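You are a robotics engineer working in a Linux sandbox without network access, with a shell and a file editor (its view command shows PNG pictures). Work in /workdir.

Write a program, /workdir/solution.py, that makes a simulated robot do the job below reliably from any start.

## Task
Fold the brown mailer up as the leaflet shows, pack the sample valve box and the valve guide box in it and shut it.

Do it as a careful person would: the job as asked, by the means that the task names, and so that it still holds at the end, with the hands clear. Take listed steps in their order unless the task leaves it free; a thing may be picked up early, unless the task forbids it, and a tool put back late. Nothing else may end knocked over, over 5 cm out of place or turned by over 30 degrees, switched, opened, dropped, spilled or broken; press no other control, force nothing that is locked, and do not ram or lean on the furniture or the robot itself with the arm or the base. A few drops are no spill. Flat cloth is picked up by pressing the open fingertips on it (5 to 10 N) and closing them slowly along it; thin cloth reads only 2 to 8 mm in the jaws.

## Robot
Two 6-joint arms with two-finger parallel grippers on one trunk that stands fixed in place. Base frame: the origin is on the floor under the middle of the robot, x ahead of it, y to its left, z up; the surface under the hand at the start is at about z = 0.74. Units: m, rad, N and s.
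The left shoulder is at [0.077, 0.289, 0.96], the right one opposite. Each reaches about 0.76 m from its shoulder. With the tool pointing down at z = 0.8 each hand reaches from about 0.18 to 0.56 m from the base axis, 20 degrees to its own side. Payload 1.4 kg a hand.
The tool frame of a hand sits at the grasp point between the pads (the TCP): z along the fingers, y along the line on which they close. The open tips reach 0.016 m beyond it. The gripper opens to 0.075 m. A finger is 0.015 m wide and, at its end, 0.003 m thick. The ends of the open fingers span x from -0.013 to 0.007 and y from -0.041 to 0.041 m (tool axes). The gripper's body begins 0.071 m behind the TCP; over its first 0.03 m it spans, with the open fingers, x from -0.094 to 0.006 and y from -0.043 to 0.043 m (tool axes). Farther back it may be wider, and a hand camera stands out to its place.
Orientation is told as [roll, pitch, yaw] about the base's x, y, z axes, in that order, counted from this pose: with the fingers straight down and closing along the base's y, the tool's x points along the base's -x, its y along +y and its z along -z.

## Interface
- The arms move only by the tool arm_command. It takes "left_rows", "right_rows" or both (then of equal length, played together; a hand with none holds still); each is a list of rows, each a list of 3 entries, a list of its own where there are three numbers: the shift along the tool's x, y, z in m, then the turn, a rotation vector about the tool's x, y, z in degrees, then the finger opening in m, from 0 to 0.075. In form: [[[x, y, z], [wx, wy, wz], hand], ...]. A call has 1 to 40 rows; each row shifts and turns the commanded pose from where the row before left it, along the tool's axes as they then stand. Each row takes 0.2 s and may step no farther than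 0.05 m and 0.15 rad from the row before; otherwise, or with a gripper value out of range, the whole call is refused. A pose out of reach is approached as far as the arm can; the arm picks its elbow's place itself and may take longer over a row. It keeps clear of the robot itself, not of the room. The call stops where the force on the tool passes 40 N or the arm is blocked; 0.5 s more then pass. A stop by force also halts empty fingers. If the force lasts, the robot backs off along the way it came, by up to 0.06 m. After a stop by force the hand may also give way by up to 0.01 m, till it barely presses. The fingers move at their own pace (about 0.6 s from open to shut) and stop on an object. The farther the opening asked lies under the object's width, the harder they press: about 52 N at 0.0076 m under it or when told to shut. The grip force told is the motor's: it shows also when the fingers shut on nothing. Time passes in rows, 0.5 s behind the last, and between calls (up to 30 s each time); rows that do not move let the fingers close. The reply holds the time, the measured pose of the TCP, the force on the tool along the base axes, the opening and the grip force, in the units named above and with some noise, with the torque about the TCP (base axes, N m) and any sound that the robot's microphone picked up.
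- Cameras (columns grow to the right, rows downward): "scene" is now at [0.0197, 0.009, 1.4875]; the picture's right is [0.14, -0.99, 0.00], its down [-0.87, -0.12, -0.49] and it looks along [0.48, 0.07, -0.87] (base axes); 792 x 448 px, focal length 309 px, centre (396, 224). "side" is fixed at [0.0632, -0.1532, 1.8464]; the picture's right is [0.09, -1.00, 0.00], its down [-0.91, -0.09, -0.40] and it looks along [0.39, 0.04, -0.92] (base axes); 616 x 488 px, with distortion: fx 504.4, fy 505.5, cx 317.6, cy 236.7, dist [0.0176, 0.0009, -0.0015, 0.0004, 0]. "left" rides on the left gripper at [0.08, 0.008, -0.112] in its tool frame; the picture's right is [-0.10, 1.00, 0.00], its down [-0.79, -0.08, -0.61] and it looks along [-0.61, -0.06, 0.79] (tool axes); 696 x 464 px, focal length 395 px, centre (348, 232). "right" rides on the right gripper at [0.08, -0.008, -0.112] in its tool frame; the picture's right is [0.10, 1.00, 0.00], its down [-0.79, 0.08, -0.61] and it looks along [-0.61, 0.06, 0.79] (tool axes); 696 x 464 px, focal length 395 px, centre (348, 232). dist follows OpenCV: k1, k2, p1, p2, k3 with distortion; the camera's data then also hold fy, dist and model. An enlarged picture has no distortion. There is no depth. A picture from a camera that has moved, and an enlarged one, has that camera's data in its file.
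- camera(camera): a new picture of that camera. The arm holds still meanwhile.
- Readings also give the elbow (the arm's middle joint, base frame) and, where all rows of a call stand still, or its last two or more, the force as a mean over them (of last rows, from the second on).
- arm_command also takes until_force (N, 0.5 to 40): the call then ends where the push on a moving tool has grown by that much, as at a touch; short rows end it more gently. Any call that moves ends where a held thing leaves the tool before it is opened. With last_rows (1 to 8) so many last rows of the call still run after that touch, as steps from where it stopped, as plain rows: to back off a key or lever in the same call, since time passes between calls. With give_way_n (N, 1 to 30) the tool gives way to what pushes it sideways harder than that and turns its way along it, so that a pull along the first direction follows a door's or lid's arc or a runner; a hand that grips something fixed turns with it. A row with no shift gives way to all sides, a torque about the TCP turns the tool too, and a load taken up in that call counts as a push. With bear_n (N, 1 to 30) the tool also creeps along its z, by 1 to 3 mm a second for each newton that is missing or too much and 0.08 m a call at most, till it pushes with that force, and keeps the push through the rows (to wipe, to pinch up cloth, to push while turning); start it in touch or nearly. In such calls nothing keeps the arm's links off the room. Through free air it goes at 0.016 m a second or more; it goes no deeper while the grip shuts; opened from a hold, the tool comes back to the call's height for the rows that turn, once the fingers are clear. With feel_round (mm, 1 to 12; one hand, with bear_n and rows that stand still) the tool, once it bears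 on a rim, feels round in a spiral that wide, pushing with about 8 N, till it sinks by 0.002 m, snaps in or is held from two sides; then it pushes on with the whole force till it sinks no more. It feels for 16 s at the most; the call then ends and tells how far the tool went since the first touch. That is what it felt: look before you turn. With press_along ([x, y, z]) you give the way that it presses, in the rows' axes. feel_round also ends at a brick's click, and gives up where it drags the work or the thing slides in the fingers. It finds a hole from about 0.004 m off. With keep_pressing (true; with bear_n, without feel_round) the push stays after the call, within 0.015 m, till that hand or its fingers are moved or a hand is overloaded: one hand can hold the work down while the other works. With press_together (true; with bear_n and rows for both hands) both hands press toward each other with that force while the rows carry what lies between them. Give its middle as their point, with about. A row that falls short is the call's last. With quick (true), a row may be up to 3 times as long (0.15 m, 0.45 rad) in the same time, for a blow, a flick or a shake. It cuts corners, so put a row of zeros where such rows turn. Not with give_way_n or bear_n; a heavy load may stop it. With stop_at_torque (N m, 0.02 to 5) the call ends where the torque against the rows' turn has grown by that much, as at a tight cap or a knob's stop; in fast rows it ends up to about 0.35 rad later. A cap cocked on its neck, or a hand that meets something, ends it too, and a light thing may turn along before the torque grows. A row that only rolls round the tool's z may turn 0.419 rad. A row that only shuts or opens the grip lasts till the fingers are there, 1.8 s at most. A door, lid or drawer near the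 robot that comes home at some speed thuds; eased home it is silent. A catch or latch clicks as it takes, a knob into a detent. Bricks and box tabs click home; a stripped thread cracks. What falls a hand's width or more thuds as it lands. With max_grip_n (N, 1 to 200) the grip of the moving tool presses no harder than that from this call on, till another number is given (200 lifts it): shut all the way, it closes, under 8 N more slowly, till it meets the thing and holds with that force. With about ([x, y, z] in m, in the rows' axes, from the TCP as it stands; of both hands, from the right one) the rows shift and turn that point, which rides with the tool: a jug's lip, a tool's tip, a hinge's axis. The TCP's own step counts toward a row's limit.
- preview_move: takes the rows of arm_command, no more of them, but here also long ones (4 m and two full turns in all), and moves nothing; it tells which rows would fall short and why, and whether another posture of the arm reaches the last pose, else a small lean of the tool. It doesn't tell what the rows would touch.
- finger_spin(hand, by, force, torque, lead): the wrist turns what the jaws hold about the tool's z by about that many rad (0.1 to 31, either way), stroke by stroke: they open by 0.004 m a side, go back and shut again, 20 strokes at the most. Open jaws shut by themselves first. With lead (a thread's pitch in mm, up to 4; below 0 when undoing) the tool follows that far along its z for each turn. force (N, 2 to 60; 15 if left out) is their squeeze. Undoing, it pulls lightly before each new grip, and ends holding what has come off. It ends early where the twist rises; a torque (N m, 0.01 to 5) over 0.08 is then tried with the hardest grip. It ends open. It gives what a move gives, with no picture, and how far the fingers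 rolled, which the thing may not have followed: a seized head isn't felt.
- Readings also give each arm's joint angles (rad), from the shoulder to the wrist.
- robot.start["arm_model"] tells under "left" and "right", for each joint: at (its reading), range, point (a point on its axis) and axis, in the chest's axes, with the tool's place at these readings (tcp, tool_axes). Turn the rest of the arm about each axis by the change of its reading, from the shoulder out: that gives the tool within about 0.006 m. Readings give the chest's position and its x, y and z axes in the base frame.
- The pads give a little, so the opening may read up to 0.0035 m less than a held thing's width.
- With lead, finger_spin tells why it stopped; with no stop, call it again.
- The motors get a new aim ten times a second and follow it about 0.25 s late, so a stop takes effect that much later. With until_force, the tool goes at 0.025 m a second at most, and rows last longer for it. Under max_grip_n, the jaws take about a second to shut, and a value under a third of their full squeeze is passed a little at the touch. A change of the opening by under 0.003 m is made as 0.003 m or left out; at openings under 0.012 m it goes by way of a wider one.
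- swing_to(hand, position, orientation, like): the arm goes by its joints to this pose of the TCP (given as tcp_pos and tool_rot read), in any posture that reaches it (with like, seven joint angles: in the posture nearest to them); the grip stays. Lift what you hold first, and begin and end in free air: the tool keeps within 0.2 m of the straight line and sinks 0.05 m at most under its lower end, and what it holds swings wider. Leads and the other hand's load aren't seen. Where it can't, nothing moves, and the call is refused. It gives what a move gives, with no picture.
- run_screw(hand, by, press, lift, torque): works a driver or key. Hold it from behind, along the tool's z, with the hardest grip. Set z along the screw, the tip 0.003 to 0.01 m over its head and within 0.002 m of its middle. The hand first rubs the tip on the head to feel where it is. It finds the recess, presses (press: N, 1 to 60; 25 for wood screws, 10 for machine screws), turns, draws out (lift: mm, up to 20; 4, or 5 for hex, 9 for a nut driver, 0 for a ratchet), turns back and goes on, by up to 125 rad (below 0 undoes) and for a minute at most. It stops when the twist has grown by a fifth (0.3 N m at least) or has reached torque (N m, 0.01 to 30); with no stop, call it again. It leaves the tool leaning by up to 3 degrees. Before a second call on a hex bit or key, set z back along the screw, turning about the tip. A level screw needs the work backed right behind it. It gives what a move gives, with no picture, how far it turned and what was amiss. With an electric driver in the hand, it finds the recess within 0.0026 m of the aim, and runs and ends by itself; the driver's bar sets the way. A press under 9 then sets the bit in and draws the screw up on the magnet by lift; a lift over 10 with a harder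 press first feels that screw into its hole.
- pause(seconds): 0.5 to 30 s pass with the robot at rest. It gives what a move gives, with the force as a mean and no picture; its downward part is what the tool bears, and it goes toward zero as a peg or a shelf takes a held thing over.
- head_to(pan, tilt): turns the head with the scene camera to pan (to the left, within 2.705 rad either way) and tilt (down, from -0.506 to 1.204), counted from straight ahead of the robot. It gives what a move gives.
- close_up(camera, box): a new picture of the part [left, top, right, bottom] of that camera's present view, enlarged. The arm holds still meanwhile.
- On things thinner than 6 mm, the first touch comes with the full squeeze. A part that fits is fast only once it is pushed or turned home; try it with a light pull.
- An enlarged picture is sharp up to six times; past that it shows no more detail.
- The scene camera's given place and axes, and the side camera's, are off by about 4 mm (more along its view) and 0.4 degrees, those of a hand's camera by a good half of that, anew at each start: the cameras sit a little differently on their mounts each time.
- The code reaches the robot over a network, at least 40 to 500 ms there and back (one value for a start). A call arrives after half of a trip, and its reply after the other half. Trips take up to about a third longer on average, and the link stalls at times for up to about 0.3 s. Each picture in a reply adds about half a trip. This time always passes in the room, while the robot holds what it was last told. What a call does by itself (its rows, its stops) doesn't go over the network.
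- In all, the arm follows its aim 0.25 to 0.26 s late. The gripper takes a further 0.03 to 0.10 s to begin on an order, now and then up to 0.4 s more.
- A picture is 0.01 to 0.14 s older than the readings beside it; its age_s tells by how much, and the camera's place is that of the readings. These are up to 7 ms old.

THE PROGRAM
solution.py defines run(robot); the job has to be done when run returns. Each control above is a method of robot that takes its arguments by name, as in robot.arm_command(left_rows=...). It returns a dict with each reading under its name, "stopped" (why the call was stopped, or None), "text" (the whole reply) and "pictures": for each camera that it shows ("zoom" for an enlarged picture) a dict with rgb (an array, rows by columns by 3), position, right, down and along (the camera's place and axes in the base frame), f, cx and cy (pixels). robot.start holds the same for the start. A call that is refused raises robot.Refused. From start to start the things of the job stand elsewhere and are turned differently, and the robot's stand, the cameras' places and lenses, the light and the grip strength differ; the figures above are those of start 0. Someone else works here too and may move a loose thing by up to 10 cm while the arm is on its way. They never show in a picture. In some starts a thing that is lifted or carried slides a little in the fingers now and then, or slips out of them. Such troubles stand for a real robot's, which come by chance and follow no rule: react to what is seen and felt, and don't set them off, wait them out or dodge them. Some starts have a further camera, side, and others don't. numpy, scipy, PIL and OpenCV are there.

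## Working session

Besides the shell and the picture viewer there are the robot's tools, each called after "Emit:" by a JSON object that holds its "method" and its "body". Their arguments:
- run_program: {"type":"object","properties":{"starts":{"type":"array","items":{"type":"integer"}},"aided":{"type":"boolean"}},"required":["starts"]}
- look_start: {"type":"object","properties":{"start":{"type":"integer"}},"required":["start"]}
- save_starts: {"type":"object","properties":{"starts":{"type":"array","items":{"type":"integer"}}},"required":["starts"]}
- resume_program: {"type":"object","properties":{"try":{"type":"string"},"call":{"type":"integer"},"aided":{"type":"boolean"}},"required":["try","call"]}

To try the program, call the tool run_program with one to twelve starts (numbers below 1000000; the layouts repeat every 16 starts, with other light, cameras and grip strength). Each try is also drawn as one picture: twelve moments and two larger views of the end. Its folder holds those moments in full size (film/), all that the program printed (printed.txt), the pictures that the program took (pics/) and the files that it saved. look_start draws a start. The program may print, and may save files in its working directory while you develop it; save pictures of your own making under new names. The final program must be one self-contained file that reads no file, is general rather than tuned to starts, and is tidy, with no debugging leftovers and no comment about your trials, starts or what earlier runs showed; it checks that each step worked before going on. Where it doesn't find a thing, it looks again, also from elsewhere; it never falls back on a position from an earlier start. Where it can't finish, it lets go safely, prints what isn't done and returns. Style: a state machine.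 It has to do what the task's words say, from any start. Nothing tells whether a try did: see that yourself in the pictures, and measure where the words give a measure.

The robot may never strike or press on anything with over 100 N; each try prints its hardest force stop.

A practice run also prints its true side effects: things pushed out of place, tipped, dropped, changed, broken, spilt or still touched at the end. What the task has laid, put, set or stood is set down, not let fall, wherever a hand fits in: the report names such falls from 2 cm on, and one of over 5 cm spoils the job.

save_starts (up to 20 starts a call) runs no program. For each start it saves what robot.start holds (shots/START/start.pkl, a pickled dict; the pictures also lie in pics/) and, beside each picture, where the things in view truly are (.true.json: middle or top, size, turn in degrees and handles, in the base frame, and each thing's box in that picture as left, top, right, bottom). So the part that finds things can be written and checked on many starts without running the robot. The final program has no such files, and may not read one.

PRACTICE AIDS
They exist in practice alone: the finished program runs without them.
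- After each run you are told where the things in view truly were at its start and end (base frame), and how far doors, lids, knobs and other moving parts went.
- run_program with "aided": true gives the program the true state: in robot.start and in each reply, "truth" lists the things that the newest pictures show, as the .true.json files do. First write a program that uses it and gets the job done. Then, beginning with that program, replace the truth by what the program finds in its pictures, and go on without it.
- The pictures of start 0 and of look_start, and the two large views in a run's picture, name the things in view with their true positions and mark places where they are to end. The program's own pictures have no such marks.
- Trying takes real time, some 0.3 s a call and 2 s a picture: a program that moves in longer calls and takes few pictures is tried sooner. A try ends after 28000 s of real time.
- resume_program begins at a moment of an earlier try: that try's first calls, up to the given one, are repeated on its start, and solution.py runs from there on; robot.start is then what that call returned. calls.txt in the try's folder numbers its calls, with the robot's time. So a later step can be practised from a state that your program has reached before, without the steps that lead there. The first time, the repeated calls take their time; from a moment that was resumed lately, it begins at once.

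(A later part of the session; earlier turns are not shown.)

```bash
cd /workdir && cat job.py
```

```text
# ---------------------------------------------------------------- the hands' work

PARKS = {BLUE: (0.30, 0.465), ORANGE: (0.39, -0.47)}
# A box's place in the tray, where along it the hand holds it, and the degrees by which that leans from the lid and dips its motor side.
BERTHS = {ORANGE: (0.018, 0.0295, 0, 23, 0), BLUE: (-0.001, -0.019, 0.01, 0, 6)}
LEEWAY = 0.028  # how much wider than a box the fingers come down round it
CREASE = 1.1  # N m that it takes to fold a metre of crease
LID = ('L', 'T', 'lW', 'rW')
LID_LEFT = on_table([0.35, 0.02, 0.0])
LID_AWAY = on_table([0.372, 0.008, rad(-91)])
HUB = pose([0, 0.06, 0])
SPOTS = np.array([(x, y, 3) for x, y in symmetric([(195, 0), (125, 0), (115, -88), (115, 88), (105, 185)]) + [(0, -90), (0, 175), (0, 255)]]) / 1000
# The fingertip's way behind an ear: the ear's angle, the spot on the flat blank, and the hand's heading, lean and roll.
EAR_WAYS = {'B': [(-8, 130, 76, 25, 52, 70), (45, 130, 82, 40, 53, 60), (85, 130, 86, 60, 52, 40), (105, 130, 84, 70, 47, 25),
                  (125, 129, 77, 80, 46, 12), (142, 129, 71, 88, 46, 2)],
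            'F': [(-8, 134, 73, 10, 52, 0), (50, 134, 78, 10, 52, 0), (100, 130, 90, 2, 52, 0), (141, 129, 90, -7, 52, 0)]}
# The way of two fingertips that shut the lid: angles of lid and tuck flap, mm from their hinge on each, and the push.
LID_WAY = [(-3, 86, -3, 44, 0), (0, 104, 13, 44, 2), (4, 116, 22, 42, 4), (18, 117, 28, 40, 4), (32, 117, 32, 38, 4), (44, 117, 34, 37, 4),
           (52, 118, 35, 36, 3.5), (59, 120, 36, 35, 3), (66, 116, 36, 33, 3), (67, 100, 34, 30, 2), (68, 60, 34, 32, 2), (74, 25, 30, 40, 3),
           (82, 15, 30, 45, 4), (90, 8, 28, 45, 9)]


def steps(a, b, by):
    return np.linspace(a, b, int(np.ceil(abs(b - a) / by)) + 1)


class Hands(Eyes):
    """What the hands can do to the mailer and the two boxes."""

    def at(self, point, z, y, touch=(0, 0)):
        """A tool pose from a fingertip place in the mailer's axes, in mm."""
        return self.M @ aimed(np.array(point) / 1000, z, y, np.array(touch) / 1000)

    def press(self, spots, force, spot=(0, 0)):
        """Set hovering fingertips down gently at their poses and bear on them."""
        self.move({a: [raised(T, 0.007)] for a, T in spots.items()})
        self.settle(list(spots), 0.002)
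        self.move({a: [raised(T, -0.002), Go(T, None, -force * UP, spot)] for a, T in spots.items()}, 0.022)

    def pin(self, arm, point, z, y, opening=0.07, force=18):
        """Hold the card down with both fingertips."""
        T = max((self.at(point, z, np.multiply(y, flip)) for flip in (1, -1)),
                key=lambda T: self.ease(arm, [T, raised(T, 0.09)], opening))
        self.approach(arm, raised(T, 0.09), opening)
        arm.holding = True
        self.press({arm: T}, force)

    def unpin(self, arm):
        arm.holding = False
        self.move({arm: [arm.goal(), raised(arm.goal(), 0.09)]})

    def stroke(self, arm, points):
        """Poses that lead the shut fingertips over points, as many of them as are in easy reach."""
        best = (0, 0, [])
        blocks = STAND + [self.leaflet] + self.box_blocks()
        for lean, roll in ((3, 0), (3, 1), (3, -1), (18, 1), (18, -1), (32, 1), (32, -1)):
            way = []
            for p in points:
                away = unit((p - [0.06, 0.3 * arm.s, 0]) * [1, 1, 0])
                T = aimed(p, leaning(lean, away), np.cross(UP, away)) @ pose([0, 0, 0], Rz(roll * np.pi / 2))
                joints = [arm.joints_for(raised(T, h)) for h in (0, 0.05)]
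                if p[0] < 0.265 or min(map(slack, joints)) < 0.08 or min(gap(*balls(arm, q, 0), blocks) for q in joints) < 0.005:
                    break
                way.append(T)
            best = max(best, (len(way), -lean, way), key=lambda b: b[:2])
        return best[2]

    def slide_blank(self, goal, weight=6):
        """Bear on the flat blank with both hands, far apart, and slide it towards goal, as far as one stroke gets."""
        places = [between(self.M @ HUB, goal @ HUB, u) @ inv(HUB) for u in np.linspace(0, 1, 13)]
        arms, best = (self.left, self.right), (0, None)
        strokes = [[(spot, self.stroke(arm, [apply(M, spot) for M in places])) for spot in SPOTS] for arm in arms]
        for (one, left), (two, right) in itertools.product(*strokes):
            span, count = min(norm(one - two), 0.32), 0
            for poses in zip(left, right) if span > 0.2 and min(len(left), len(right)) * span > best[0] else ():
                (a, ra), (b, rb) = (balls(arm, arm.joints_for(T), 0) for arm, T in zip(arms, poses))
                if (norm(a[:, None] - b, axis=2) - ra[:, None] - rb).min() < 0.03:
                    break
                count += 1
            if count > 1 and count * span > best[0]:
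                best = (count * span, {self.left: left[:count], self.right: right[:count]})
        if not best[0]:
            raise Stuck('the hands do not reach the flat mailer')
        ways = best[1]
        for arm, way in ways.items():
            self.travel(arm, raised(way[0], 0.04), 0.0)
        self.press({arm: way[0] for arm, way in ways.items()}, weight)
        self.move({arm: [Go(B, None, weight * (0.4 * unit((B - A)[:3, 3] + 1e-9) - UP)) for A, B in zip(way, way[1:])]
                   for arm, way in ways.items()}, 0.08, rest=1)
        self.move({arm: [way[-1], raised(way[-1], 0.05)] for arm, way in ways.items()})

    def wall_grasp(self, x, lean, flip, upright):
        """A tool pose, in the mailer's axes, that has the front wall's top between the fingertips."""
        return frames({'F': upright})['F'] @ aimed([x, -0.101, 0.0015], [np.sin(rad(lean)), np.cos(rad(lean)), 0], UP * flip)

    def pinch(self, arm, T, near):
        self.approach(arm, near, 0.04)
        self.move({arm: [T]})
        self.settle([arm], 0.002)
        arm.holding = True
        self.move({arm: [Go(T, 0.0)]}, rest=5, max_grip_n=35)
        if abs(arm.width - CARD) > 0.002:
            raise Stuck('the fingers have missed the card')

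    def let_go(self, arm, away=None):
        T = arm.goal()
        self.move({arm: [T, Go(T, 0.03)]}, rest=2, max_grip_n=200)
        arm.holding = False
        self.move({arm: [backed(T, 0.05) if away is None else away]})

    def hold_front(self, arm, x=0.05):
        """Hold the mailer down by its upright front wall, from the arm's own side."""
        T, upright = (self.M @ self.wall_grasp(-x * arm.s, 42 * arm.s, arm.s, angle) for angle in (self.angles['F'], 89))
        self.pinch(arm, T, raised(T, 0.045))
        self.move({arm: [Go(upright, None, -4 * UP), Go(upright, None, -12 * UP)]}, 0.05)
        self.angles['F'] = 88

    def turn_tray(self, goal):
        """Take the mailer by its upright front wall and slide it to goal."""
        places, options = [between(self.M, goal, u) for u in np.linspace(0, 1, 9)], []
        for arm, x, lean, flip in itertools.product(self.arms.values(), (-0.06, -0.03, 0.03, 0.06), (0, 15, -15, 30, -30), (1, -1)):
            way = [M @ self.wall_grasp(x, lean, flip, 85) for M in places]
            ease = self.ease(arm, way + [raised(way[0], 0.045), raised(way[-1], 0.045)], 0.04)
            if ease > 0:
                room = min(gap(*(b[10:] for b in balls(arm, arm.joints_for(T), 0)), self.panels(M, LID)) for M, T in zip(places, way))
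                options.append((min(ease, 8 * room), arm, way))
        if not options:
            raise Stuck('no hand can turn the mailer')
        _, arm, way = max(options, key=lambda o: o[0])
        self.go_home(self.other(arm))
        self.pinch(arm, way[0], raised(way[0], 0.045))
        self.move({arm: [raised(T, 0.001) for T in way]}, 0.08, rest=2)
        self.M = goal
        self.let_go(arm)

    def ease(self, arm, poses, grip=0.0):
        """How easily the arm takes these poses: under zero, it cannot."""
        joints = [arm.joints_for(T) for T in poses]
        spare = min(map(slack, joints))
        if spare < 0.02:
            return -1.0
        return min(spare - 0.02, 5 * min(gap(*balls(arm, q, grip), STAND + [self.leaflet]) for q in joints))

    def crease(self, hinges, out, length, roll=38, weight=24, squeeze=14):
        """Break a flat flap's crease: one fingertip comes against its edge, the other stands behind the hinge, and the hand rolls."""
        out, wide = np.array([*out, 0.0]), length + 12

        def hand(hinge, flip, degrees, width, height=0, beyond=0):
            z, y = leaning(degrees, out), leaning(degrees + 90, out)
            return self.at([*hinge, 3 + height] + (beyond - 12) * out, z, y * flip, (0, -flip * width / 2))

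        def poses(*where):
            return (hand(*where, -5, wide, 40, 8), hand(*where, -5, wide, 3.5, 8), hand(*where, -5, wide, 3.5, -6), hand(*where, -5, wide),
                    hand(*where, roll, wide - 3), hand(*where, roll, 75), backed(hand(*where, roll, 75, 30), 0.02))

        arm, way, flip = max(((a, poses(h, f), f) for a in self.arms.values() for h in hinges for f in (1, -1)),
                             key=lambda option: self.ease(*option[:2], 0.075))
        outward, outer, inner = self.M[:3, :3] @ out, (0, flip * wide / 2000), (0, -flip * wide / 2000)
        self.approach(arm, way[0], wide / 1000)
        self.press({arm: way[1]}, 1.5, outer)
        self.move({arm: [Go(way[2], None, -1.5 * (UP + outward), outer)]}, 0.03, rest=1)
        shift = pose(outward * (outward @ (arm.tool() - way[3])[:3, 3]))
        down, rolled, end, away = (shift @ T for T in way[3:])
        self.move({arm: [Go(down, None, -3 * UP)]}, 0.03)
        for degrees in range(5):
            level = between(down, rolled, degrees / (roll + 5))
            self.move({arm: [Go(level, None, -weight * UP, inner)]}, 0.03)
            if np.cross(UP, arm.torque) @ outward < 0.012 * weight:  # the inner fingertip bears its share
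                break
        self.move({arm: [Go(level, (wide - 13) / 1000, -weight * UP, inner)]}, rest=3, max_grip_n=squeeze)
        self.move({arm: [Go(rolled, None, -weight * UP, inner)]}, 0.09, rest=4)
        self.move({arm: [Go(end, 0.075, -weight * UP, inner)]}, rest=2, max_grip_n=200)
        self.move({arm: [end, away]})

    def behind(self, panel, angles, point, z, y, force, opening=0.0, spot=(0, 0)):
        """The fingertip pushing on the outer face of a panel, at a point given as on the flat blank."""
        F = frames({**self.angles, **angles})[panel]
        p = apply(F, [point[0] / 1000, point[1] / 1000, -0.002])
        p[2] = max(p[2], 0.002)
        return Go(self.M @ aimed(p, z, y, spot), opening, self.M[:3, :3] @ F[:3, 2] * force, spot)

    def wedge(self, arm, T, out):
        """Slide the fingertips along the bench under a flap's raised edge, to T."""
        out = self.M[:3, :3] @ out
        self.travel(arm, raised(pose(out * 0.04) @ T, 0.04), 0.0)
        self.press({arm: pose(out * 0.04) @ T}, 1.5)
        for push in (2, 3.5, 5):
            self.move({arm: [Go(T, None, -1.5 * UP - push * out)]}, 0.03)
            if out @ (arm.tool() - T)[:3, 3] < 0.005:
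                return
        self.move({arm: [pose(out * 0.04) @ T]}, 0.05)
        raise Stuck('the fingertips do not get under the flap')

    def raise_wall(self, arm, wall, x, arc, hold=12):
        """Push the front or back wall up and well beyond upright; arc lists (degrees, mm from the hinge)."""
        out = Y if wall == 'B' else -Y
        arc = [(a, np.interp(a, *zip(*arc))) for a in np.unique(np.r_[steps(arc[0][0], arc[-1][0], 10), [a for a, r in arc]])]
        way = max(([self.behind(wall, {wall: a}, (x, out[1] * (56.5 + r)), leaning(52, -out), out * flip, CREASE * 180 / r * min(1, a / 15))
                    for a, r in arc] for flip in (1, -1)), key=lambda w: self.ease(arm, [go.pose for go in w]))
        self.wedge(arm, way[0].pose, out)
        self.move({arm: way}, [0.1 if a < 115 else 0.02 for a, _ in arc])  # beyond that, its ears come down on the sides
        self.pause(hold)
        self.move({arm: [backed(way[-1].pose, 0.13)]})
        self.angles.update({wall: 87, 'l' + wall + 'E': -8, 'r' + wall + 'E': -8})

    def fold_ear(self, arm, wall, hold=11):
        """Push an ear on the arm's side round its upright hinge, well beyond square; low down, so that its wall stays put."""
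        side, back, ear = -arm.s, (1 if wall == 'B' else -1), arm.name[0] + wall + 'E'
        table, way = np.array(EAR_WAYS[wall]), []
        for a in steps(table[0, 0], table[-1, 0], 15):
            out, height, heading, lean, roll = (np.interp(a, table[:, 0], column) for column in table.T[1:])
            towards = -side * np.cos(rad(heading)) * X + np.sin(rad(heading)) * Y
            z = leaning(lean, towards)
            way.append(self.behind(ear, {ear: a}, (side * out, back * height), z, turn(z * side * rad(roll)) @ np.cross(UP, towards),
                                   CREASE * 57 / 40 * (a > 0)))
        ready = pose(self.M[:3, :3] @ Y * back * 0.012) @ way[0].pose
        self.travel(arm, pose(self.M[:3, :3] @ [side * 0.04, 0, 0.02]) @ ready, 0.0)
        self.move({arm: [ready]}, 0.07)
        self.settle([arm], 0.002)
        self.move({arm: way})
        self.pause(hold)
        self.move({arm: [go.pose for go in way[:5:-1]] + [raised(backed(way[6].pose, 0.04), 0.03)]})
        self.angles[ear] = 90

    def stand_back(self, arm):
        """Bring the back wall upright, by a push behind the lid's wing."""
        side, wing = -arm.s, arm.name[0] + 'W'
        towards = -side * np.cos(rad(15)) * X + np.sin(rad(15)) * Y
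        way = [self.behind(wing, {'B': a}, (side * 115, 175), leaning(60, towards), side * towards, 0) for a in (56, 70, 82, 94)]
        aside = pose(self.M[:3, :3] @ X * side * 0.05)
        self.travel(arm, aside @ way[0].pose, 0.0)
        self.move({arm: way}, 0.07, rest=3)
        self.move({arm: [way[2].pose, aside @ way[2].pose]})
        self.angles['B'] = 86

    def behind_side(self, arm, outer, rolled, inward, forward, along, opening=0):
        """A fingertip behind the inner wall on the arm's side: angles of the wall and of its roll, the hand's leans, and mm."""
        side, key = -arm.s, arm.name[0]
        R = Rx(rad(forward)) @ Ry(side * rad(inward))
        angles = {key + 'O': outer, key + 'T': rolled / 2, key + 'I': rolled / 2}
        force = CREASE * 110 / (42 if rolled else 112) * min(1, outer / 15)
        return self.behind(key + 'I', angles, (side * np.interp(outer, (20, 90), (208, 205)), along), R @ -UP, R @ -X, force,
                           opening / 1000, (0.006 * forward / 40, side * opening / 2000))

    def raise_side(self, arm, holder):
        """Tip the tray to get under its flat side, raise that against the ears, and bend its inner half over them."""
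        side, held = -arm.s, holder.goal()
        rise = [self.behind_side(arm, a, 0, np.interp(a, (30, 90), (52, 35)), np.interp(a, (20, 90), (0, 25)), -30) for a in steps(0, 90, 10)]
        over = [self.behind_side(arm, 90, a, np.interp(a, (0, 70), (35, 0)), np.interp(a, (0, 60), (25, 40)), np.interp(a, (0, 80), (-30, 0)))
< truncated lines 252-257 >
...ly:
            self.move({holder: [held]}, 0.05)
        self.move({holder: [Go(held, None, -16 * UP)]})
        self.move({arm: rise})
        self.move({arm: over}, 0.08)
        self.move({arm: [self.behind_side(arm, 90, 80, 0, 40, 0, 56)]}, 0.025)

    def catch_side(self, arm):
        """Take a half rolled side wall between the fingers and bring it upright."""
        wall, T = arm.name[0] + 'O', self.behind_side(arm, 90, 90, 0, 40, 0, 62).pose
        way = [self.M @ frames({wall: a})[wall] @ inv(self.M @ frames({wall: 90})[wall]) @ T for a in steps(min(self.angles[wall], 88), 96, 10)]
        self.travel(arm, backed(way[0], 0.06), 0.062)
        self.move({arm: way}, 0.05)

    def roll_side(self, arm):
        """Fold the inner wall down over the ears, between the fingers."""
        way = [self.behind_side(arm, 90, a, 0, 40, np.interp(a, (80, 155), (0, 20)), opening)
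               for a, opening in ((95, 58), (115, 52), (135, 42), (155, 28), (172, 16))]
        self.move({arm: way[:2]}, 0.025)
        self.move({arm: way[2:]}, 0.025)

    def latch(self, arm):
        """Close the fingers on the doubled side wall, so that its tabs stand over their slots, and press it home with the palm."""
        side, key, clicks = -arm.s, arm.name[0], self.clicks
        T, outward = self.M @ aimed([side * 0.089, 0.024, 0.012], leaning(46, Y), -X, (0.006, 0)), self.M[:3, 0] * side
        self.move({arm: [Go(raised(T, 0.012), 0.017)]}, 0.03, rest=2)
        self.move({arm: [Go(T, None, -3 * UP)]}, 0.02, rest=1)
        for opening, push in ((0.013, 5), (0.009, 5), (0.009, 22), (0.0, 22), (0.013, 24),
                              (0.013, 6), (0.008, 6), (0.008, 28), (0.0, 28), (0.013, 30)):
            self.move({arm: [Go(T, opening, 3 * outward - push * UP)]}, 0.03, rest=3)
            if self.clicks > clicks:
                break
        self.move({arm: [Go(T, 0.013, -12 * UP), Go(T, None, -22 * UP)]}, 0.02, rest=2)
        self.move({arm: [raised(T, 0.004), Go(raised(T, 0.004), 0.03)]}, rest=2)
        self.move({arm: [pose(self.M[:3, :3] @ [0, 0.02, 0.07]) @ T]})
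        self.angles.update(zip((key + 'O', key + 'T', key + 'I'), (90, 90, 90) if self.clicks > clicks else (52, 36, 72)))

    def push_round(self, arm, way, free, hold=11):
        """Push a panel round its hinge till it stops, keep it there, and come back.

        The way has a place for each few degrees, the first `free` of them short of the panel. The fingertip's measured
        place tells how far the panel has got and whether the push suffices. The other hand takes the reaction."""
        holder = self.other(arm)
        held, bearing = holder.goal(), holder.wrench[:3]
        tips = [apply(go.pose, [*go.spot, TIP]) for go in way]
        last, at, gain, stalls = len(way) - 1, free, 0.7, 0
        self.move({arm: [go.pose for go in way[:free]]})
        while at < last and stalls < (2 if at > 0.86 * last else 6):
            goal, force = min(at + 4, last), gain * way[at].force
            reaction = Go(held, None, bearing - force, torque=np.cross(apply(held, [0, 0, TIP]) - tips[at], force))
            self.move({arm: [way[goal]._replace(force=force)], holder: [reaction]})
            tip = apply(arm.tool(), [*way[goal].spot, TIP])
            now = min(range(max(free, at - 6), min(at + 12, last) + 1), key=lambda k: abs(unit(way[k].force) @ (tip - tips[k])))
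            gain = np.clip(gain + 0.1 * (goal - 1 - now), 0.5, 1.8)
            at, stalls = max(at, now), (stalls + 1) * (now <= at)
        if at > 0.8 * last:
            self.pause(hold)
        back = way[at:last // 2:-3] or [way[at]]
        self.move({arm: [go.pose for go in back] + [backed(back[-1].pose, 0.06)], holder: [Go(held, None, bearing)]})
        if at <= 0.8 * last:
            raise Stuck('a flap jams')

    def hold_lid(self, arm):
        """Hold the upright lid from the arm's side, across its flat wing."""
        T = self.M @ frames(self.angles)['L'] @ aimed([-arm.s * 0.064, 0.182, 0.0015], [arm.s * 0.9, -0.43, 0], UP * arm.s)
        self.pinch(arm, T, backed(T, 0.09))

    def fold_tuck(self, arm):
        """Push the tuck flap of the upright lid over, well beyond square."""
        side = -arm.s
        way = [self.behind('T', {'T': a}, (side * 15, 273), leaning(35, -side * X), -side * Y, 1.4 * CREASE * 154 / 44, spot=(0.004, 0))
               for a in steps(0, 124, 4)]
        self.travel(arm, backed(way[0].pose, 0.05), 0.0)
        self.push_round(arm, way, 4)
        self.angles['T'] = 90

    def fold_wing(self, arm):
        """Push the lid's wing on the arm's side round its upright hinge, well beyond square; low down, so that the lid stays up."""
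        side, wing, way = -arm.s, arm.name[0] + 'W', []
        for a in steps(-20, 160, 4):
            towards = Rz(-side * rad(np.interp(a, (60, 160), (15, 48)))) @ X * -side
            way.append(self.behind(wing, {wing: a}, (side * 124, 166), leaning(62, towards), side * towards, 1.2 * CREASE * 100 / 42,
                                   spot=(np.interp(a, (20, 160), (0.006, -0.003)), 0)))
        self.travel(arm, pose(self.M[:3, 0] * side * 0.04) @ way[0].pose, 0.0)
        self.push_round(arm, way, 5)
        self.angles[wing] = 90

    def astride_lid(self, arm, lid, tuck, on_lid, on_tuck, force):
        """One fingertip on the lid and the other on the tuck flap, so many mm from the hinge between them."""
        places, side = frames({**self.angles, 'L': lid, 'T': tuck}), -arm.s
        back = apply(places['L'], [side * 0.015, 0.2291 - on_lid / 1000, 0])
        span = back - apply(places['T'], [side * 0.015, 0.2291 + on_tuck / 1000, 0])
        spot = (0.004, -side * norm(span) / 2)
        z = np.cross(unit(span), X) - 0.45 * side * X
        return Go(self.M @ aimed(back, z, -side * span, spot), norm(span), -force * UP, spot)

    def lid_reach(self, arm, M):
        """How much the arm's joints have to spare over the upright lid of the mailer at M."""
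        return slack(arm.joints_for(M @ inv(self.M) @ backed(self.astride_lid(arm, *LID_WAY[0]).pose, 0.025)))

    def shut(self, arm):
        """Fold the lid down between two fingertips that keep the tuck flap bent in, so that it enters behind the front wall."""
        lid = self.angles['L']
        rows = [row for row in LID_WAY if row[0] > min(lid, 64)]
        way = [self.astride_lid(arm, *row) for row in ([(lid - 4, min(rows[0][1], self.angles['T']) - 8, 25, 40, 0)] + rows if lid > 15 else LID_WAY)]
        near = [backed(way[0].pose, by) for by in (0.025, 0.02, 0.015, 0.01)]
        self.approach(arm, next((T for T in near if slack(arm.joints_for(T)) > 0.05), near[-1]), way[0].grip)
        self.move({arm: way[:1]})
        self.settle([arm], 0.002)
        for go in way[1:]:
            self.move({arm: [go]}, 0.05)
        self.pause(10)
        T = arm.goal()
        self.move({arm: [T, raised(T, 0.06)]}, 0.04)
        self.angles.update(L=90, T=90)

    def freedom(self, arm, poses, grip, near=0.0):
        """How easily the arm takes these poses without meeting the folded mailer: under zero, it cannot."""
        ease = self.ease(arm, poses, grip)
        if ease <= 0 or self.is_flat():
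            return ease
        walls = self.panels(self.M, list(PANELS)[1:])
        return min(ease, 10 * (near + min(gap(*balls(arm, arm.joints_for(T), grip), walls) for T in poses)))

    def plans(self, arm, name, goals, dips, tilts, along=0):
        """Ways to carry a box: how awkward each is, a grasp across its width in its axes, and one of these poses to set it down in."""
        B, size, plans = self.boxes[name], SIZES[name], []
        for dip, tilt, flip in itertools.product(dips, tilts, (1, -1)):
            R = Rx(rad(tilt)) @ Ry(rad(dip * flip))
            grasp = aimed([along, 0, size[2] / 2 - 0.014 + 0.012 * abs(np.sin(rad(tilt)))], R @ -UP, R @ Y * flip)
            freedom = self.freedom(arm, [B @ grasp, backed(B @ grasp, 0.06)], size[1] + LEEWAY)
            for G in goals if freedom > 0.02 else ():
                spare = min(freedom, self.ease(arm, [G @ grasp, backed(G @ grasp, 0.08)], 0.05), 0.6)
                if spare > 0.02:
                    plans.append((abs(dip) / 30 + abs(tilt) / 8 - spare, grasp, G))
        return plans

    def take_box(self, arm, name, grasp):
        """Close the fingers on a box, after a last look from just above it. Gives the tool's pose."""
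        B, size = self.boxes[name], SIZES[name]
        self.travel(arm, backed(B @ grasp, 0.06), size[1] + LEEWAY)
        self.move({arm: [backed(B @ grasp, 0.028)]}, 0.06)
        seen, share = fit_box(self.hand_view(arm), name, B)
        along, across, askew = flat_of(inv(B) @ seen)
        if share < 0.25 or max(abs(along) / 0.035, abs(across) / 0.015, abs(askew) / 0.25) > 1:
            raise Stuck('the %s is no longer where it was seen' % name)
        T = B @ pose([np.clip(along, -0.006, 0.006), across, 0], Rz(askew)) @ grasp  # from so near, its ends may be out of sight
        self.move({arm: [backed(T, 0.028), T]}, 0.05)
        self.settle([arm], 0.002)
        if arm.tool()[2, 3] > T[2, 3] + 0.005:
            raise Stuck('a finger has come down on the %s' % name)
        self.move({arm: [Go(T, 0.0)]}, rest=7, max_grip_n=12)
        if abs(arm.width - size[1:]).min() > 0.006:
            raise Stuck('the fingers have missed the %s' % name)
        del self.boxes[name]
        arm.cargo = np.array([[*apply(inv(grasp), X * x), norm(size[1:]) / 2, 0] for x in np.linspace(-0.42, 0.42, 5) * size[0]])
        return T

    def set_down(self, arm, T, check=True):
        """Lower the box in the fingers until it stands, and let go."""
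        self.move({arm: [raised(T, 0.015)]}, 0.07)
        self.settle([arm], 0.0015)
        self.move({arm: [raised(T, -0.002)]}, 0.02)
        if check and arm.tool()[2, 3] > T[2, 3] + 0.008:
            raise Stuck('the box does not go down')
        arm.cargo = arm.cargo[:0]
        self.move({arm: [Go(raised(T, -0.001), max(arm.width, 0.034) + 0.009)]}, rest=3, max_grip_n=200)
        self.move({arm: [raised(T, 0.015), raised(backed(T, 0.07), 0.015)]}, [0.04, 0.1])

    def carry(self, arm, name, plans, rise):
        """Carry a box by the easiest plan, coming in so high over its goal; if that goes wrong, put it back."""
        _, grasp, G = min(plans, key=lambda plan: plan[0])
        origin, T = self.take_box(arm, name, grasp), G @ grasp
        over = G @ pose([0, 0, rise]) @ grasp
        beside = pose(self.M[:3, 0] * -arm.s * 0.23) @ over
        way = [raised(beside, -0.045), beside, over] if rise > 0.05 else [over]
        try:
            self.move({arm: [raised(origin, 0.04)]})
            (self.approach if rise > 0.05 else self.travel)(arm, way[0])
            self.move({arm: way}, 0.09)
            self.set_down(arm, T)
        except (Stuck, self.robot.Refused) as trouble:
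            if len(arm.cargo) and 'left the tool' not in str(trouble):
                self.move({arm: [raised(arm.goal(), max(0, over[2, 3] - arm.goal()[2, 3]))]})
                self.travel(arm, raised(origin, 0.04))
                self.set_down(arm, origin, False)
            raise
        self.boxes[name] = raised(on_table(flat_of(G)), SIZES[name][2] / 2)

    def drag_way(self, arm, name, to):
        """Poses from and to which the shut fingertips can slide a box by its top towards a place; None if there are none."""
        top = self.boxes[name][:3, 3] + UP * SIZES[name][2] / 2
        shift = (to - top) * [1, 1, 0]
        shift = pose(shift * min(1, 0.08 / norm(shift)))
        hands = [aimed(top, leaning(lean, self.M[:3, :3] @ Rz(a) @ X), self.M[:3, :3] @ Rz(a + roll) @ Y)
                 for lean in (0, 15, 30) for a in np.arange(8) * np.pi / 4 for roll in np.arange(4) * np.pi / 2]
        freedom, T = max(((self.freedom(arm, [T, shift @ T, raised(T, 0.07), raised(shift @ T, 0.07)], 0.0, 0.015), T) for T in hands),
                         key=lambda option: option[0])
        return (T, shift @ T) if freedom > 0 else None

    def drag(self, arm, name, way):
        start, end = way
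        self.travel(arm, raised(start, 0.07), 0.0)
        self.press({arm: start}, 4)
        self.move({arm: [Go(end, None, 1.5 * unit((end - start)[:3, 3]) - 4 * UP)]}, 0.04, rest=1)
        self.move({arm: [end, raised(end, 0.07)]})
        self.boxes[name] = end @ inv(start) @ self.boxes[name]

    def is_parked(self, name):
        return name in self.boxes and norm(self.boxes[name][:2, 3] - PARKS[name]) < 0.04 and abs(self.boxes[name][0, 0]) < 0.45

    def park(self, arm, name):
        """Set a box aside, lying along the bench if the grasp allows it; where the fingers do not get round it, slide it."""
        self.see_box(name)
        goals = [pose([*PARKS[name], TABLE + SIZES[name][2] / 2], Rz(a)) for a in np.arange(0, 2 * np.pi, np.pi / 8)]
        leans = (0, 15, -15, 30, -30, -45), (0, 12, -12, 24, -24)
        if plans := self.plans(arm, name, goals[4::8], *leans) or self.plans(arm, name, goals, *leans):
            self.carry(arm, name, plans, 0.04)
        elif way := self.drag_way(arm, name, goals[0][:3, 3]):
            self.drag(arm, name, way)
        else:
            raise Stuck('the %s is out of reach' % name)

    def pack(self, arm, name):
        """Set a box into the tray, clear of the one that is in it, and tipped about its length so that the hand clears the lid."""
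        (_, width, height), (x, y, along, tip, dip) = SIZES[name], BERTHS[name]
        for other, B in self.packed.items():
            y = max(y - 0.004, min(y, B[1, 3] - (width + SIZES[other][1]) / 2 - 0.005))
        edge = np.sign(tip) * width / 2
        G = self.M @ pose([x, y - edge, CARD], Rx(rad(tip))) @ pose([0, edge, height / 2])
        ends = (G, along), (G @ pose([0, 0, 0], Rz(np.pi)), -along)
        if plans := [plan for goal, along in ends for plan in self.plans(arm, name, [goal], [dip], [0], along)]:
            self.carry(arm, name, plans, 0.092)
        else:
            self.park(arm, name)

    def withdraw(self):
        """After a step that broke off: stop pushing, open the fingers and draw the hands back, a holding one last."""
        for arm in sorted(self.arms.values(), key=lambda a: a.holding):
            T, arm.cargo, arm.holding = arm.tool(), arm.cargo[:0], False
            ways = raised(backed(T, 0.06), 0.02), raised(T, 0.07), backed(T, 0.07), pose([0.025, 0, 0.05]) @ T
            ways = sorted((away for away in ways if self.ease(arm, [away]) > -0.1), key=lambda away: self.ease(arm, [away]) < 0.1)
            if ways and stride(T, arm.home(), 0.05, 0.2) > 1:
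                self.move({arm: [T, Go(T, min(0.075, max(0.02, arm.width + 0.012)))]}, rest=2, max_grip_n=200)
                for away in ways:
                    with suppress(Stuck):
                        self.move({arm: [away]}, 0.06)
                        break
```

```bash
cd /workdir && cat machine.py; cat eyes.py
```

```text
# ---------------------------------------------------------------- the state machine

# A state: its task in words, the test that it is done, what it does, the hinge angles that may then be seen, and how often to try.
State = namedtuple('State', 'task done act choices tries', defaults=((), 3))
# How a side wall may lie: the angles of its outer wall, its top and its inner wall.
WALL_SHAPES = [(0, 0, 0), (50, 0, 0), (14, 28, 57), (51, 44, 65), (90, 90, 90)]
LID_SHAPES = [(0, 75), (20, 75), (35, 75), (50, 75), (65, 102), (78, 95), (90, 90)]  # lid and tuck flap


def rivals(name, *angles):
    return [{name: angle} for angle in angles]


class Job(Hands):
    """The job as a row of states. The machine is always in the first state whose result it has not seen."""

    def __init__(self, robot):
        super().__init__(robot)
        self.surveyed, self.tries = False, Counter()

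    def states(self):
        left, right, up = self.left, self.right, lambda name, least: self.angles[name] > least
        front, back = rivals('F', 0, 15, 45, 70, 88), rivals('B', 0, 30, 65, 85)
        states = [State('find the mailer and the two boxes', lambda: self.surveyed, self.survey)]

        def for_each(arms, task, done, act, choices=lambda key: (), tries=3):
            states.extend(State(task % arm.name, partial(done, arm.name[0]), partial(act, arm), choices(arm.name[0]), tries) for arm in arms)

        def lessons(task, least, count):
            states.extend(State(task % arm.name, lambda arm=arm: len(self.sights[arm.name]) >= least, partial(self.learn_arm, arm, count))
                          for arm in (left, right))

        lessons('get to know the %s arm', 3, 4)
        states += [State('put the %s aside' % name, partial(self.is_aside, name), partial(self.park, arm, name), tries=5)
                   for arm, name in ((left, BLUE), (right, ORANGE))]
        states += [State('bring the mailer within reach', self.is_placed, self.place, tries=16)]
        lessons('get to know the %s arm well', 9, 8)
        states += [State('crease the front wall', lambda: up('F', 10), self.crease_front, [front], 5),
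                   State('raise the front wall', lambda: up('F', 55), self.raise_front, [front]),
                   State('lift the edge of the tuck flap', lambda: up('T', 10) or up('B', 55), self.crease_tuck, [rivals('T', 0, 18)], 5),
                   State('raise the back wall', lambda: up('B', 55), self.raise_back, [back])]
        for_each((right, left), 'fold in the %s ears', lambda k: up(k + 'FE', 65) and up(k + 'BE', 65), self.fold_ears,
                 lambda k: [rivals(k + ear, -8, 40, 85) for ear in ('FE', 'BE')])
        for_each((right, left), 'roll the %s side wall home', self.is_walled, self.fold_side,
                 lambda k: [[{k + 'O': o, k + 'T': t, k + 'I': i} for o, t, i in WALL_SHAPES]])
        states += [State('pack the %s' % name, lambda name=name: name in self.packed, partial(self.load, arm, name), tries=5)
                   for arm, name in ((right, ORANGE), (left, BLUE))]
        states += [State('fold the tuck flap', lambda: up('T', 55) or up('L', 30), self.bend_tuck,
                         [rivals('T', 18, 45, 75), rivals('rW', 0, 50, 95)])]
        for_each((right, left), 'fold the %s wing of the lid', lambda k: up(k + 'W', 78), self.bend_wing, lambda k: [rivals(k + 'W', 0, 50, 95)])
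        return states + [State('shut the lid', lambda: up('L', 84), partial(self.shut, left),
                               [[{'L': lid, 'T': tuck} for lid, tuck in LID_SHAPES]])]

    def survey(self):
        self.go_home(*sorted(self.arms.values(), key=lambda arm: -abs(arm.goal()[1, 3])))
        self.leaflet = find_leaflet(self.head_view()) or self.leaflet
        self.see_blank()
        for name in SIZES:
            self.see_box(name)
        self.surveyed = True

    def is_aside(self, name):
        return self.is_parked(name) or not self.is_flat()

    def is_walled(self, key):
        return self.angles[key + 'O'] > 80 and self.angles[key + 'T'] > 75

    def is_tray(self):
        return self.is_walled('l') and self.is_walled('r')

    def workplace(self):
        """Where the mailer is worked on; the finished tray stands only so far out that the hand still gets over its lid."""
        if not self.is_tray():
            return LID_AWAY if self.angles['B'] > 55 else LID_LEFT
        places = [pose(-by * X) @ LID_AWAY for by in steps(0.004, 0.022, 0.002)]
        return next((M for M in places if self.lid_reach(self.left, M) > 0.17), places[-1])

    def is_placed(self):
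        if not self.is_tray():
            return stride(self.M, self.workplace(), 0.018, 0.08) < (1 if self.is_flat() or self.angles['B'] > 55 else 1.6)
        near = min(stride(self.M, M, 0.018, 0.08) for M in (self.workplace(), LID_AWAY)) < 1
        return self.angles['L'] > 30 or near and self.lid_reach(self.left, self.M) > (0.0 if self.packed else 0.07)

    def place(self):
        (self.turn_tray if self.angles['F'] > 55 else self.slide_blank)(self.workplace())

    def crease_front(self):
        self.crease([(35, -56.5), (-35, -56.5)], (0, -1), 63)
        self.angles['F'] = 15

    def crease_tuck(self):
        self.crease([(0, 229.1), (30, 229.1), (-30, 229.1)], (0, 1), 56)
        self.angles['T'] = 18

    def raise_front(self):
        self.pin(self.left, (0, 12, 3), leaning(45, -Y), X)
        self.raise_wall(self.right, 'F', 35, [(0, 48), (160, 46)])
        self.go_home(self.right)
        self.unpin(self.left)

    def raise_back(self):
        self.pin(self.right, (186, 0, 3), leaning(40, Y), X, 0.03)
        self.raise_wall(self.left, 'B', 45, [(0, 208), (80, 205), (100, 55), (160, 50)])
        self.go_home(self.left)
        self.unpin(self.right)

    def fold_ears(self, arm):
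        holder = self.other(arm)
        self.hold_front(holder)
        for wall in 'BF':
            if self.angles[arm.name[0] + wall + 'E'] <= 65:
                self.fold_ear(arm, wall)
        self.go_home(arm)
        self.let_go(holder)

    def fold_side(self, arm):
        holder = self.other(arm)
        self.hold_front(holder, 0.03)
        if self.angles['B'] < 85:
            self.stand_back(arm)
        if self.angles[arm.name[0] + 'T'] + self.angles[arm.name[0] + 'I'] < 70:
            self.raise_side(arm, holder)
        else:
            self.catch_side(arm)
        self.roll_side(arm)
        self.latch(arm)
        self.go_home(arm)
        self.let_go(holder)

    def load(self, arm, name):
        self.see_box(name)
        if not self.is_inside(name):
            self.pack(arm, name)
            self.look([])
            self.see_box(name)
        if self.is_inside(name) and not self.is_stowed(name) and (way := self.drag_way(arm, name, apply(self.M, [*BERTHS[name][:2], 0]))):
            self.stow(arm, name, way)
            self.look([])
            self.see_box(name)
        if self.is_inside(name):
            self.packed[name] = inv(self.M) @ self.boxes.pop(name)

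    def is_inside(self, name):
        return all(abs(apply(inv(self.M), self.boxes[name][:3, 3])[:2]) < [0.093, 0.06] - SIZES[name][:2] / 2)

    def is_stowed(self, name):
        """Whether a box in the tray leaves room for the lid's flaps and for the box that is to follow."""
        x, y, _ = apply(inv(self.M) @ self.boxes[name], CORNERS * SIZES[name]).T
        return abs(x).max() < 0.074 and y.min() > (0.0 if name == ORANGE else -0.049)

    def stow(self, arm, name, way):
        holder = self.other(arm)
        self.hold_front(holder, 0.06)
        self.drag(arm, name, way)
        self.go_home(arm)
        self.let_go(holder)

    def bend_tuck(self):
        self.hold_lid(self.left)
        self.fold_tuck(self.right)
        if self.angles['rW'] <= 78:
            self.fold_wing(self.right)
        self.go_home(self.right)
        self.let_go(self.left, backed(self.left.goal(), 0.09))

    def bend_wing(self, arm):
        holder = self.other(arm)
        self.hold_front(holder, 0.01)
        self.fold_wing(arm)
        self.go_home(arm)
        self.let_go(holder)

    def look(self, choices):
        """Bring the hands out of the way and see how things stand."""
        self.go_home()
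        if self.is_flat():
            self.see_blank()
        else:
            loose = ['L' if self.is_tray() else 'B', 'T']
            self.see_mailer(list(choices) + [rivals(name, self.angles[name]) for name in loose if self.angles[name] or name == 'L'])
            if any('L' in group[0] for group in choices):
                self.see_lid(self.left, list(choices) + [rivals('T', 75)])

    def attempt(self, action):
        """Do something; where it breaks off, say why. Tells whether it ran through."""
        try:
            action()
        except (Stuck, self.robot.Refused) as trouble:
            print('  broke off:', trouble)
            return False
        return True

    def step(self, state):
        print(state.task)
        if not self.attempt(state.act):
            self.attempt(self.withdraw)
        return not self.surveyed or any(self.attempt(partial(self.look, state.choices)) for _ in range(2))

    def run(self):
        states = self.states()
        while state := next((s for s in states if not s.done()), None):
            self.tries[state.task] += 1
            if self.tries[state.task] > state.tries or not self.step(state):
                print('Not done:', '; '.join(s.task for s in states[states.index(state):]))
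                return
        print('The mailer is folded, packed and shut.')


def run(robot):
    Job(robot).run()


SIGHT = unit([-0.4, 0, 0.9])  # where a hand's camera looks past the fingers, in the tool's axes


class Eyes(Rig):
    """What is known of the mailer, the two boxes and the leaflet, and the looks that keep it up to date."""

    def __init__(self, robot):
        super().__init__(robot)
        self.M, self.angles = None, dict.fromkeys(PANELS, 0)
        self.boxes, self.packed = {}, {}  # the poses of the boxes on the bench, and of those in the mailer in its axes
        self.mounting, self.pan, self.wide = np.eye(4), None, None
        self.sights = {name: [] for name in SIDE}

    def is_flat(self):
        return not any(self.angles.values())

    def panels(self, M, names):
        """Blocks round some panels of the mailer at M."""
        blocks, places = [], frames(self.angles)
        for name in names:
            low, high = OUTLINES[name].min(0), OUTLINES[name].max(0)
            blocks.append((M @ places[name] @ pose((low + high) / 2), (high - low) / 2 + 0.002 * UP))
        return blocks

    def box_blocks(self):
        return [(B, SIZES[name] / 2) for name, B in self.boxes.items()]

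    def obstacles(self):
        return self.box_blocks() + ([] if self.M is None else self.panels(self.M, PANELS))

    def head_view(self, pan=0.0):
        if pan != self.pan:
            self.take(self.robot.head_to(pan=pan, tilt=1.08))
        self.pan, self.wide = pan, View(self.picture('scene'), self.mounting)
        return self.wide

    def hand_view(self, arm):
        self.pause(0.5)
        view = View(self.picture(arm.name))
        view.place = arm.camera_at(arm.q, arm.way)
        return view

    def enlarged(self, points):
        """An enlarged picture of the head camera that takes in these points."""
        wide = self.wide if self.pan == 0 else self.head_view()
        pixels = wide.pixels(points)
        box = np.clip([pixels.min(0) - 16, pixels.max(0) + 16], 0, wide.shape[::-1]).astype(int)
        return View(self.robot.close_up(camera='scene', box=box.ravel().tolist())['pictures']['zoom'], self.mounting)

    def mailer_view(self, *poses):
        """An enlarged picture of the mailer, as it was last seen and with each of these sets of angles."""
        places = [frames({**self.angles, **angles}) for angles in ({}, *poses)]
        return self.enlarged(np.vstack([apply(self.M @ place[name], OUTLINES[name]) for place in places for name in PANELS]))

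    def search(self, what, find, sure):
        """Look for a thing until it is seen: straight ahead, to both sides, then from each hand."""
        for pan in (0.0, 0.5, -0.5):
            found, score = find(self.head_view(pan))
            if score > sure:
                return found
        for arm in self.arms.values():
            self.travel(arm, pose([0.36, 0.24 * arm.s, 1.08], Ry(-0.7) @ DOWN))
            found, score = find(self.hand_view(arm))
            self.go_home(arm)
            if score > sure:
                return found
        raise Stuck('the %s is not to be seen' % what)

    def see_blank(self):
        """Find the flat blank. As it lies on the bench, it also shows how the head camera sits on its mount."""
        self.M = self.search('flat mailer', find_blank, 0.6)
        view = self.mailer_view()
        seen, _, count = fit_blank(view, inv(view.place) @ self.M, (0.01, 0.02), (20, 12, 8, 6, 4, 3))
        if count < 100:
            raise Stuck('the edges of the flat mailer are not clear')
        self.M = on_table(flat_of(view.place @ seen))
        self.mounting = self.mounting @ inv(view.place) @ self.M @ inv(seen)

    def see_mailer(self, choices):
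        """Measure the mailer's place and the angles that the last step may have changed."""
        for _ in range(3):
            M, angles, astray = fit_mailer(self.mailer_view(*itertools.chain(*choices)), self.M, self.angles, choices)
            if astray < 0.1:
                self.M, self.angles = M, angles
                return
            self.M = self.search('mailer', lambda view: find_mailer(view, M, angles), 0.6)
        raise Stuck('the shape of the mailer is not clear')

    def see_lid(self, arm, choices):
        """Measure the lid from the side, as the head camera looks along a lid that is partly down."""
        towards = self.M[:3, 0] * arm.s
        R = aimed([0, 0, 0], leaning(38, towards), np.cross(UP, towards))[:3, :3]
        self.travel(arm, pose(apply(self.M, UP * 0.08) - R @ (arm.mount[:3, 3] + SIGHT * 0.34), R), 0.075)
        _, angles, astray = fit_mailer(self.hand_view(arm), self.M, self.angles, choices)
        self.go_home(arm)
        if astray > 0.1:
            raise Stuck('the lid is not clear')
        self.angles = angles

    def approach(self, arm, T, grip=None):
        """Bring a hand next to the mailer, and see that this still lies where it did."""
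        self.travel(arm, T, grip)
        if likeness(self.mailer_view())(self.M, self.angles).share > 0.08:
            raise Stuck('the mailer is no longer where it was seen')

    def see_box(self, name):
        self.boxes.pop(name, None)
        B = self.search(name, lambda view: find_box(view, name), 0.35)
        view = self.enlarged(B[:3, 3] + 0.07 * np.array([X, -X, Y, -Y]))
        if not self.is_flat():
            self.tell_apart(view)
        closer, share = fit_box(view, name, B)
        self.boxes[name] = closer if share > 0.3 else B

    def tell_apart(self, view):
        """The front wall may hide part of a box, so its card counts for nothing; a packed box is background, white label and all."""
        front = paint(view, self.M, self.angles) == 1 + list(PANELS).index('F')
        view.card &= cv2.dilate(front.astype(np.uint8), np.ones((25, 25))) == 0
        for name, place in self.packed.items():
            taken = silhouette(view, name, self.M @ place) & ~hull(view, np.argwhere(view.blue)[:, ::-1])
            view.white, view.bench = view.white & ~taken, view.bench | taken

    def viewpoints(self, arm, count):
        """Tool poses from which the hand's camera sees the flat blank, and that differ much in all joints."""
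        chance, found, other = np.random.default_rng(len(self.sights[arm.name])), [], self.other(arm)
        others, blocks = balls(other, other.q, other.width), [BENCH, self.leaflet] + self.obstacles()
        for _ in range(2000):
            z = leaning(chance.uniform(0, 60), Rz(chance.uniform(0, 7)) @ X)
            R = aimed([0, 0, 0], z, Rz(chance.uniform(0, 7)) @ X)[:3, :3]
            target = apply(self.M, [0, 0.03, 0]) + [*chance.uniform(-0.06, 0.06, 2), 0]
            T = pose(target - R @ (arm.mount[:3, 3] + SIGHT * chance.uniform(0.26, 0.34)), R)
            q = arm.joints_for(T)
            if slack(q) > 0.1 and (R @ SIGHT)[2] < -0.6 and self.room(arm, q, 0.075, blocks, others) > 0.03:
                found.append((q, T))
        chosen = found[:1]
        while len(chosen) < min(count, len(found)):
            chosen.append(max(found, key=lambda f: min(norm((f[0] - c[0]) * [2, 2, 1.5, 1, 1, 0.5]) for c in chosen)))
        return [T for q, T in sorted(chosen, key=lambda c: c[0][5])]

    def learn_arm(self, arm, count):
        """Find the arm's errors from its camera's pictures of the flat blank."""
        sights, M = list(self.sights[arm.name]), self.M
        for T in self.viewpoints(arm, count):
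            if self.way_to(arm, T, 0.075):
                self.travel(arm, T, 0.075)
                view = self.hand_view(arm)
                search = ((0.02, 0.07), (40, 28, 18, 10, 6, 4, 4)) if len(sights) < 4 else ((0.01, 0.03), (20, 12, 6, 4, 4))
                seen, weight, points = fit_blank(view, inv(view.place) @ M, *search)
                if points > 60:
                    sights.append((arm.q, arm.way, M, seen, weight))
                    calibrate(arm, sights)
        self.go_home(arm)
        self.see_blank()
        if stride(M, self.M, 0.002, 0.01) > 1:
            calibrate(arm, self.sights[arm.name])
            raise Stuck('the mailer has been moved')
        self.sights[arm.name] = sights
```

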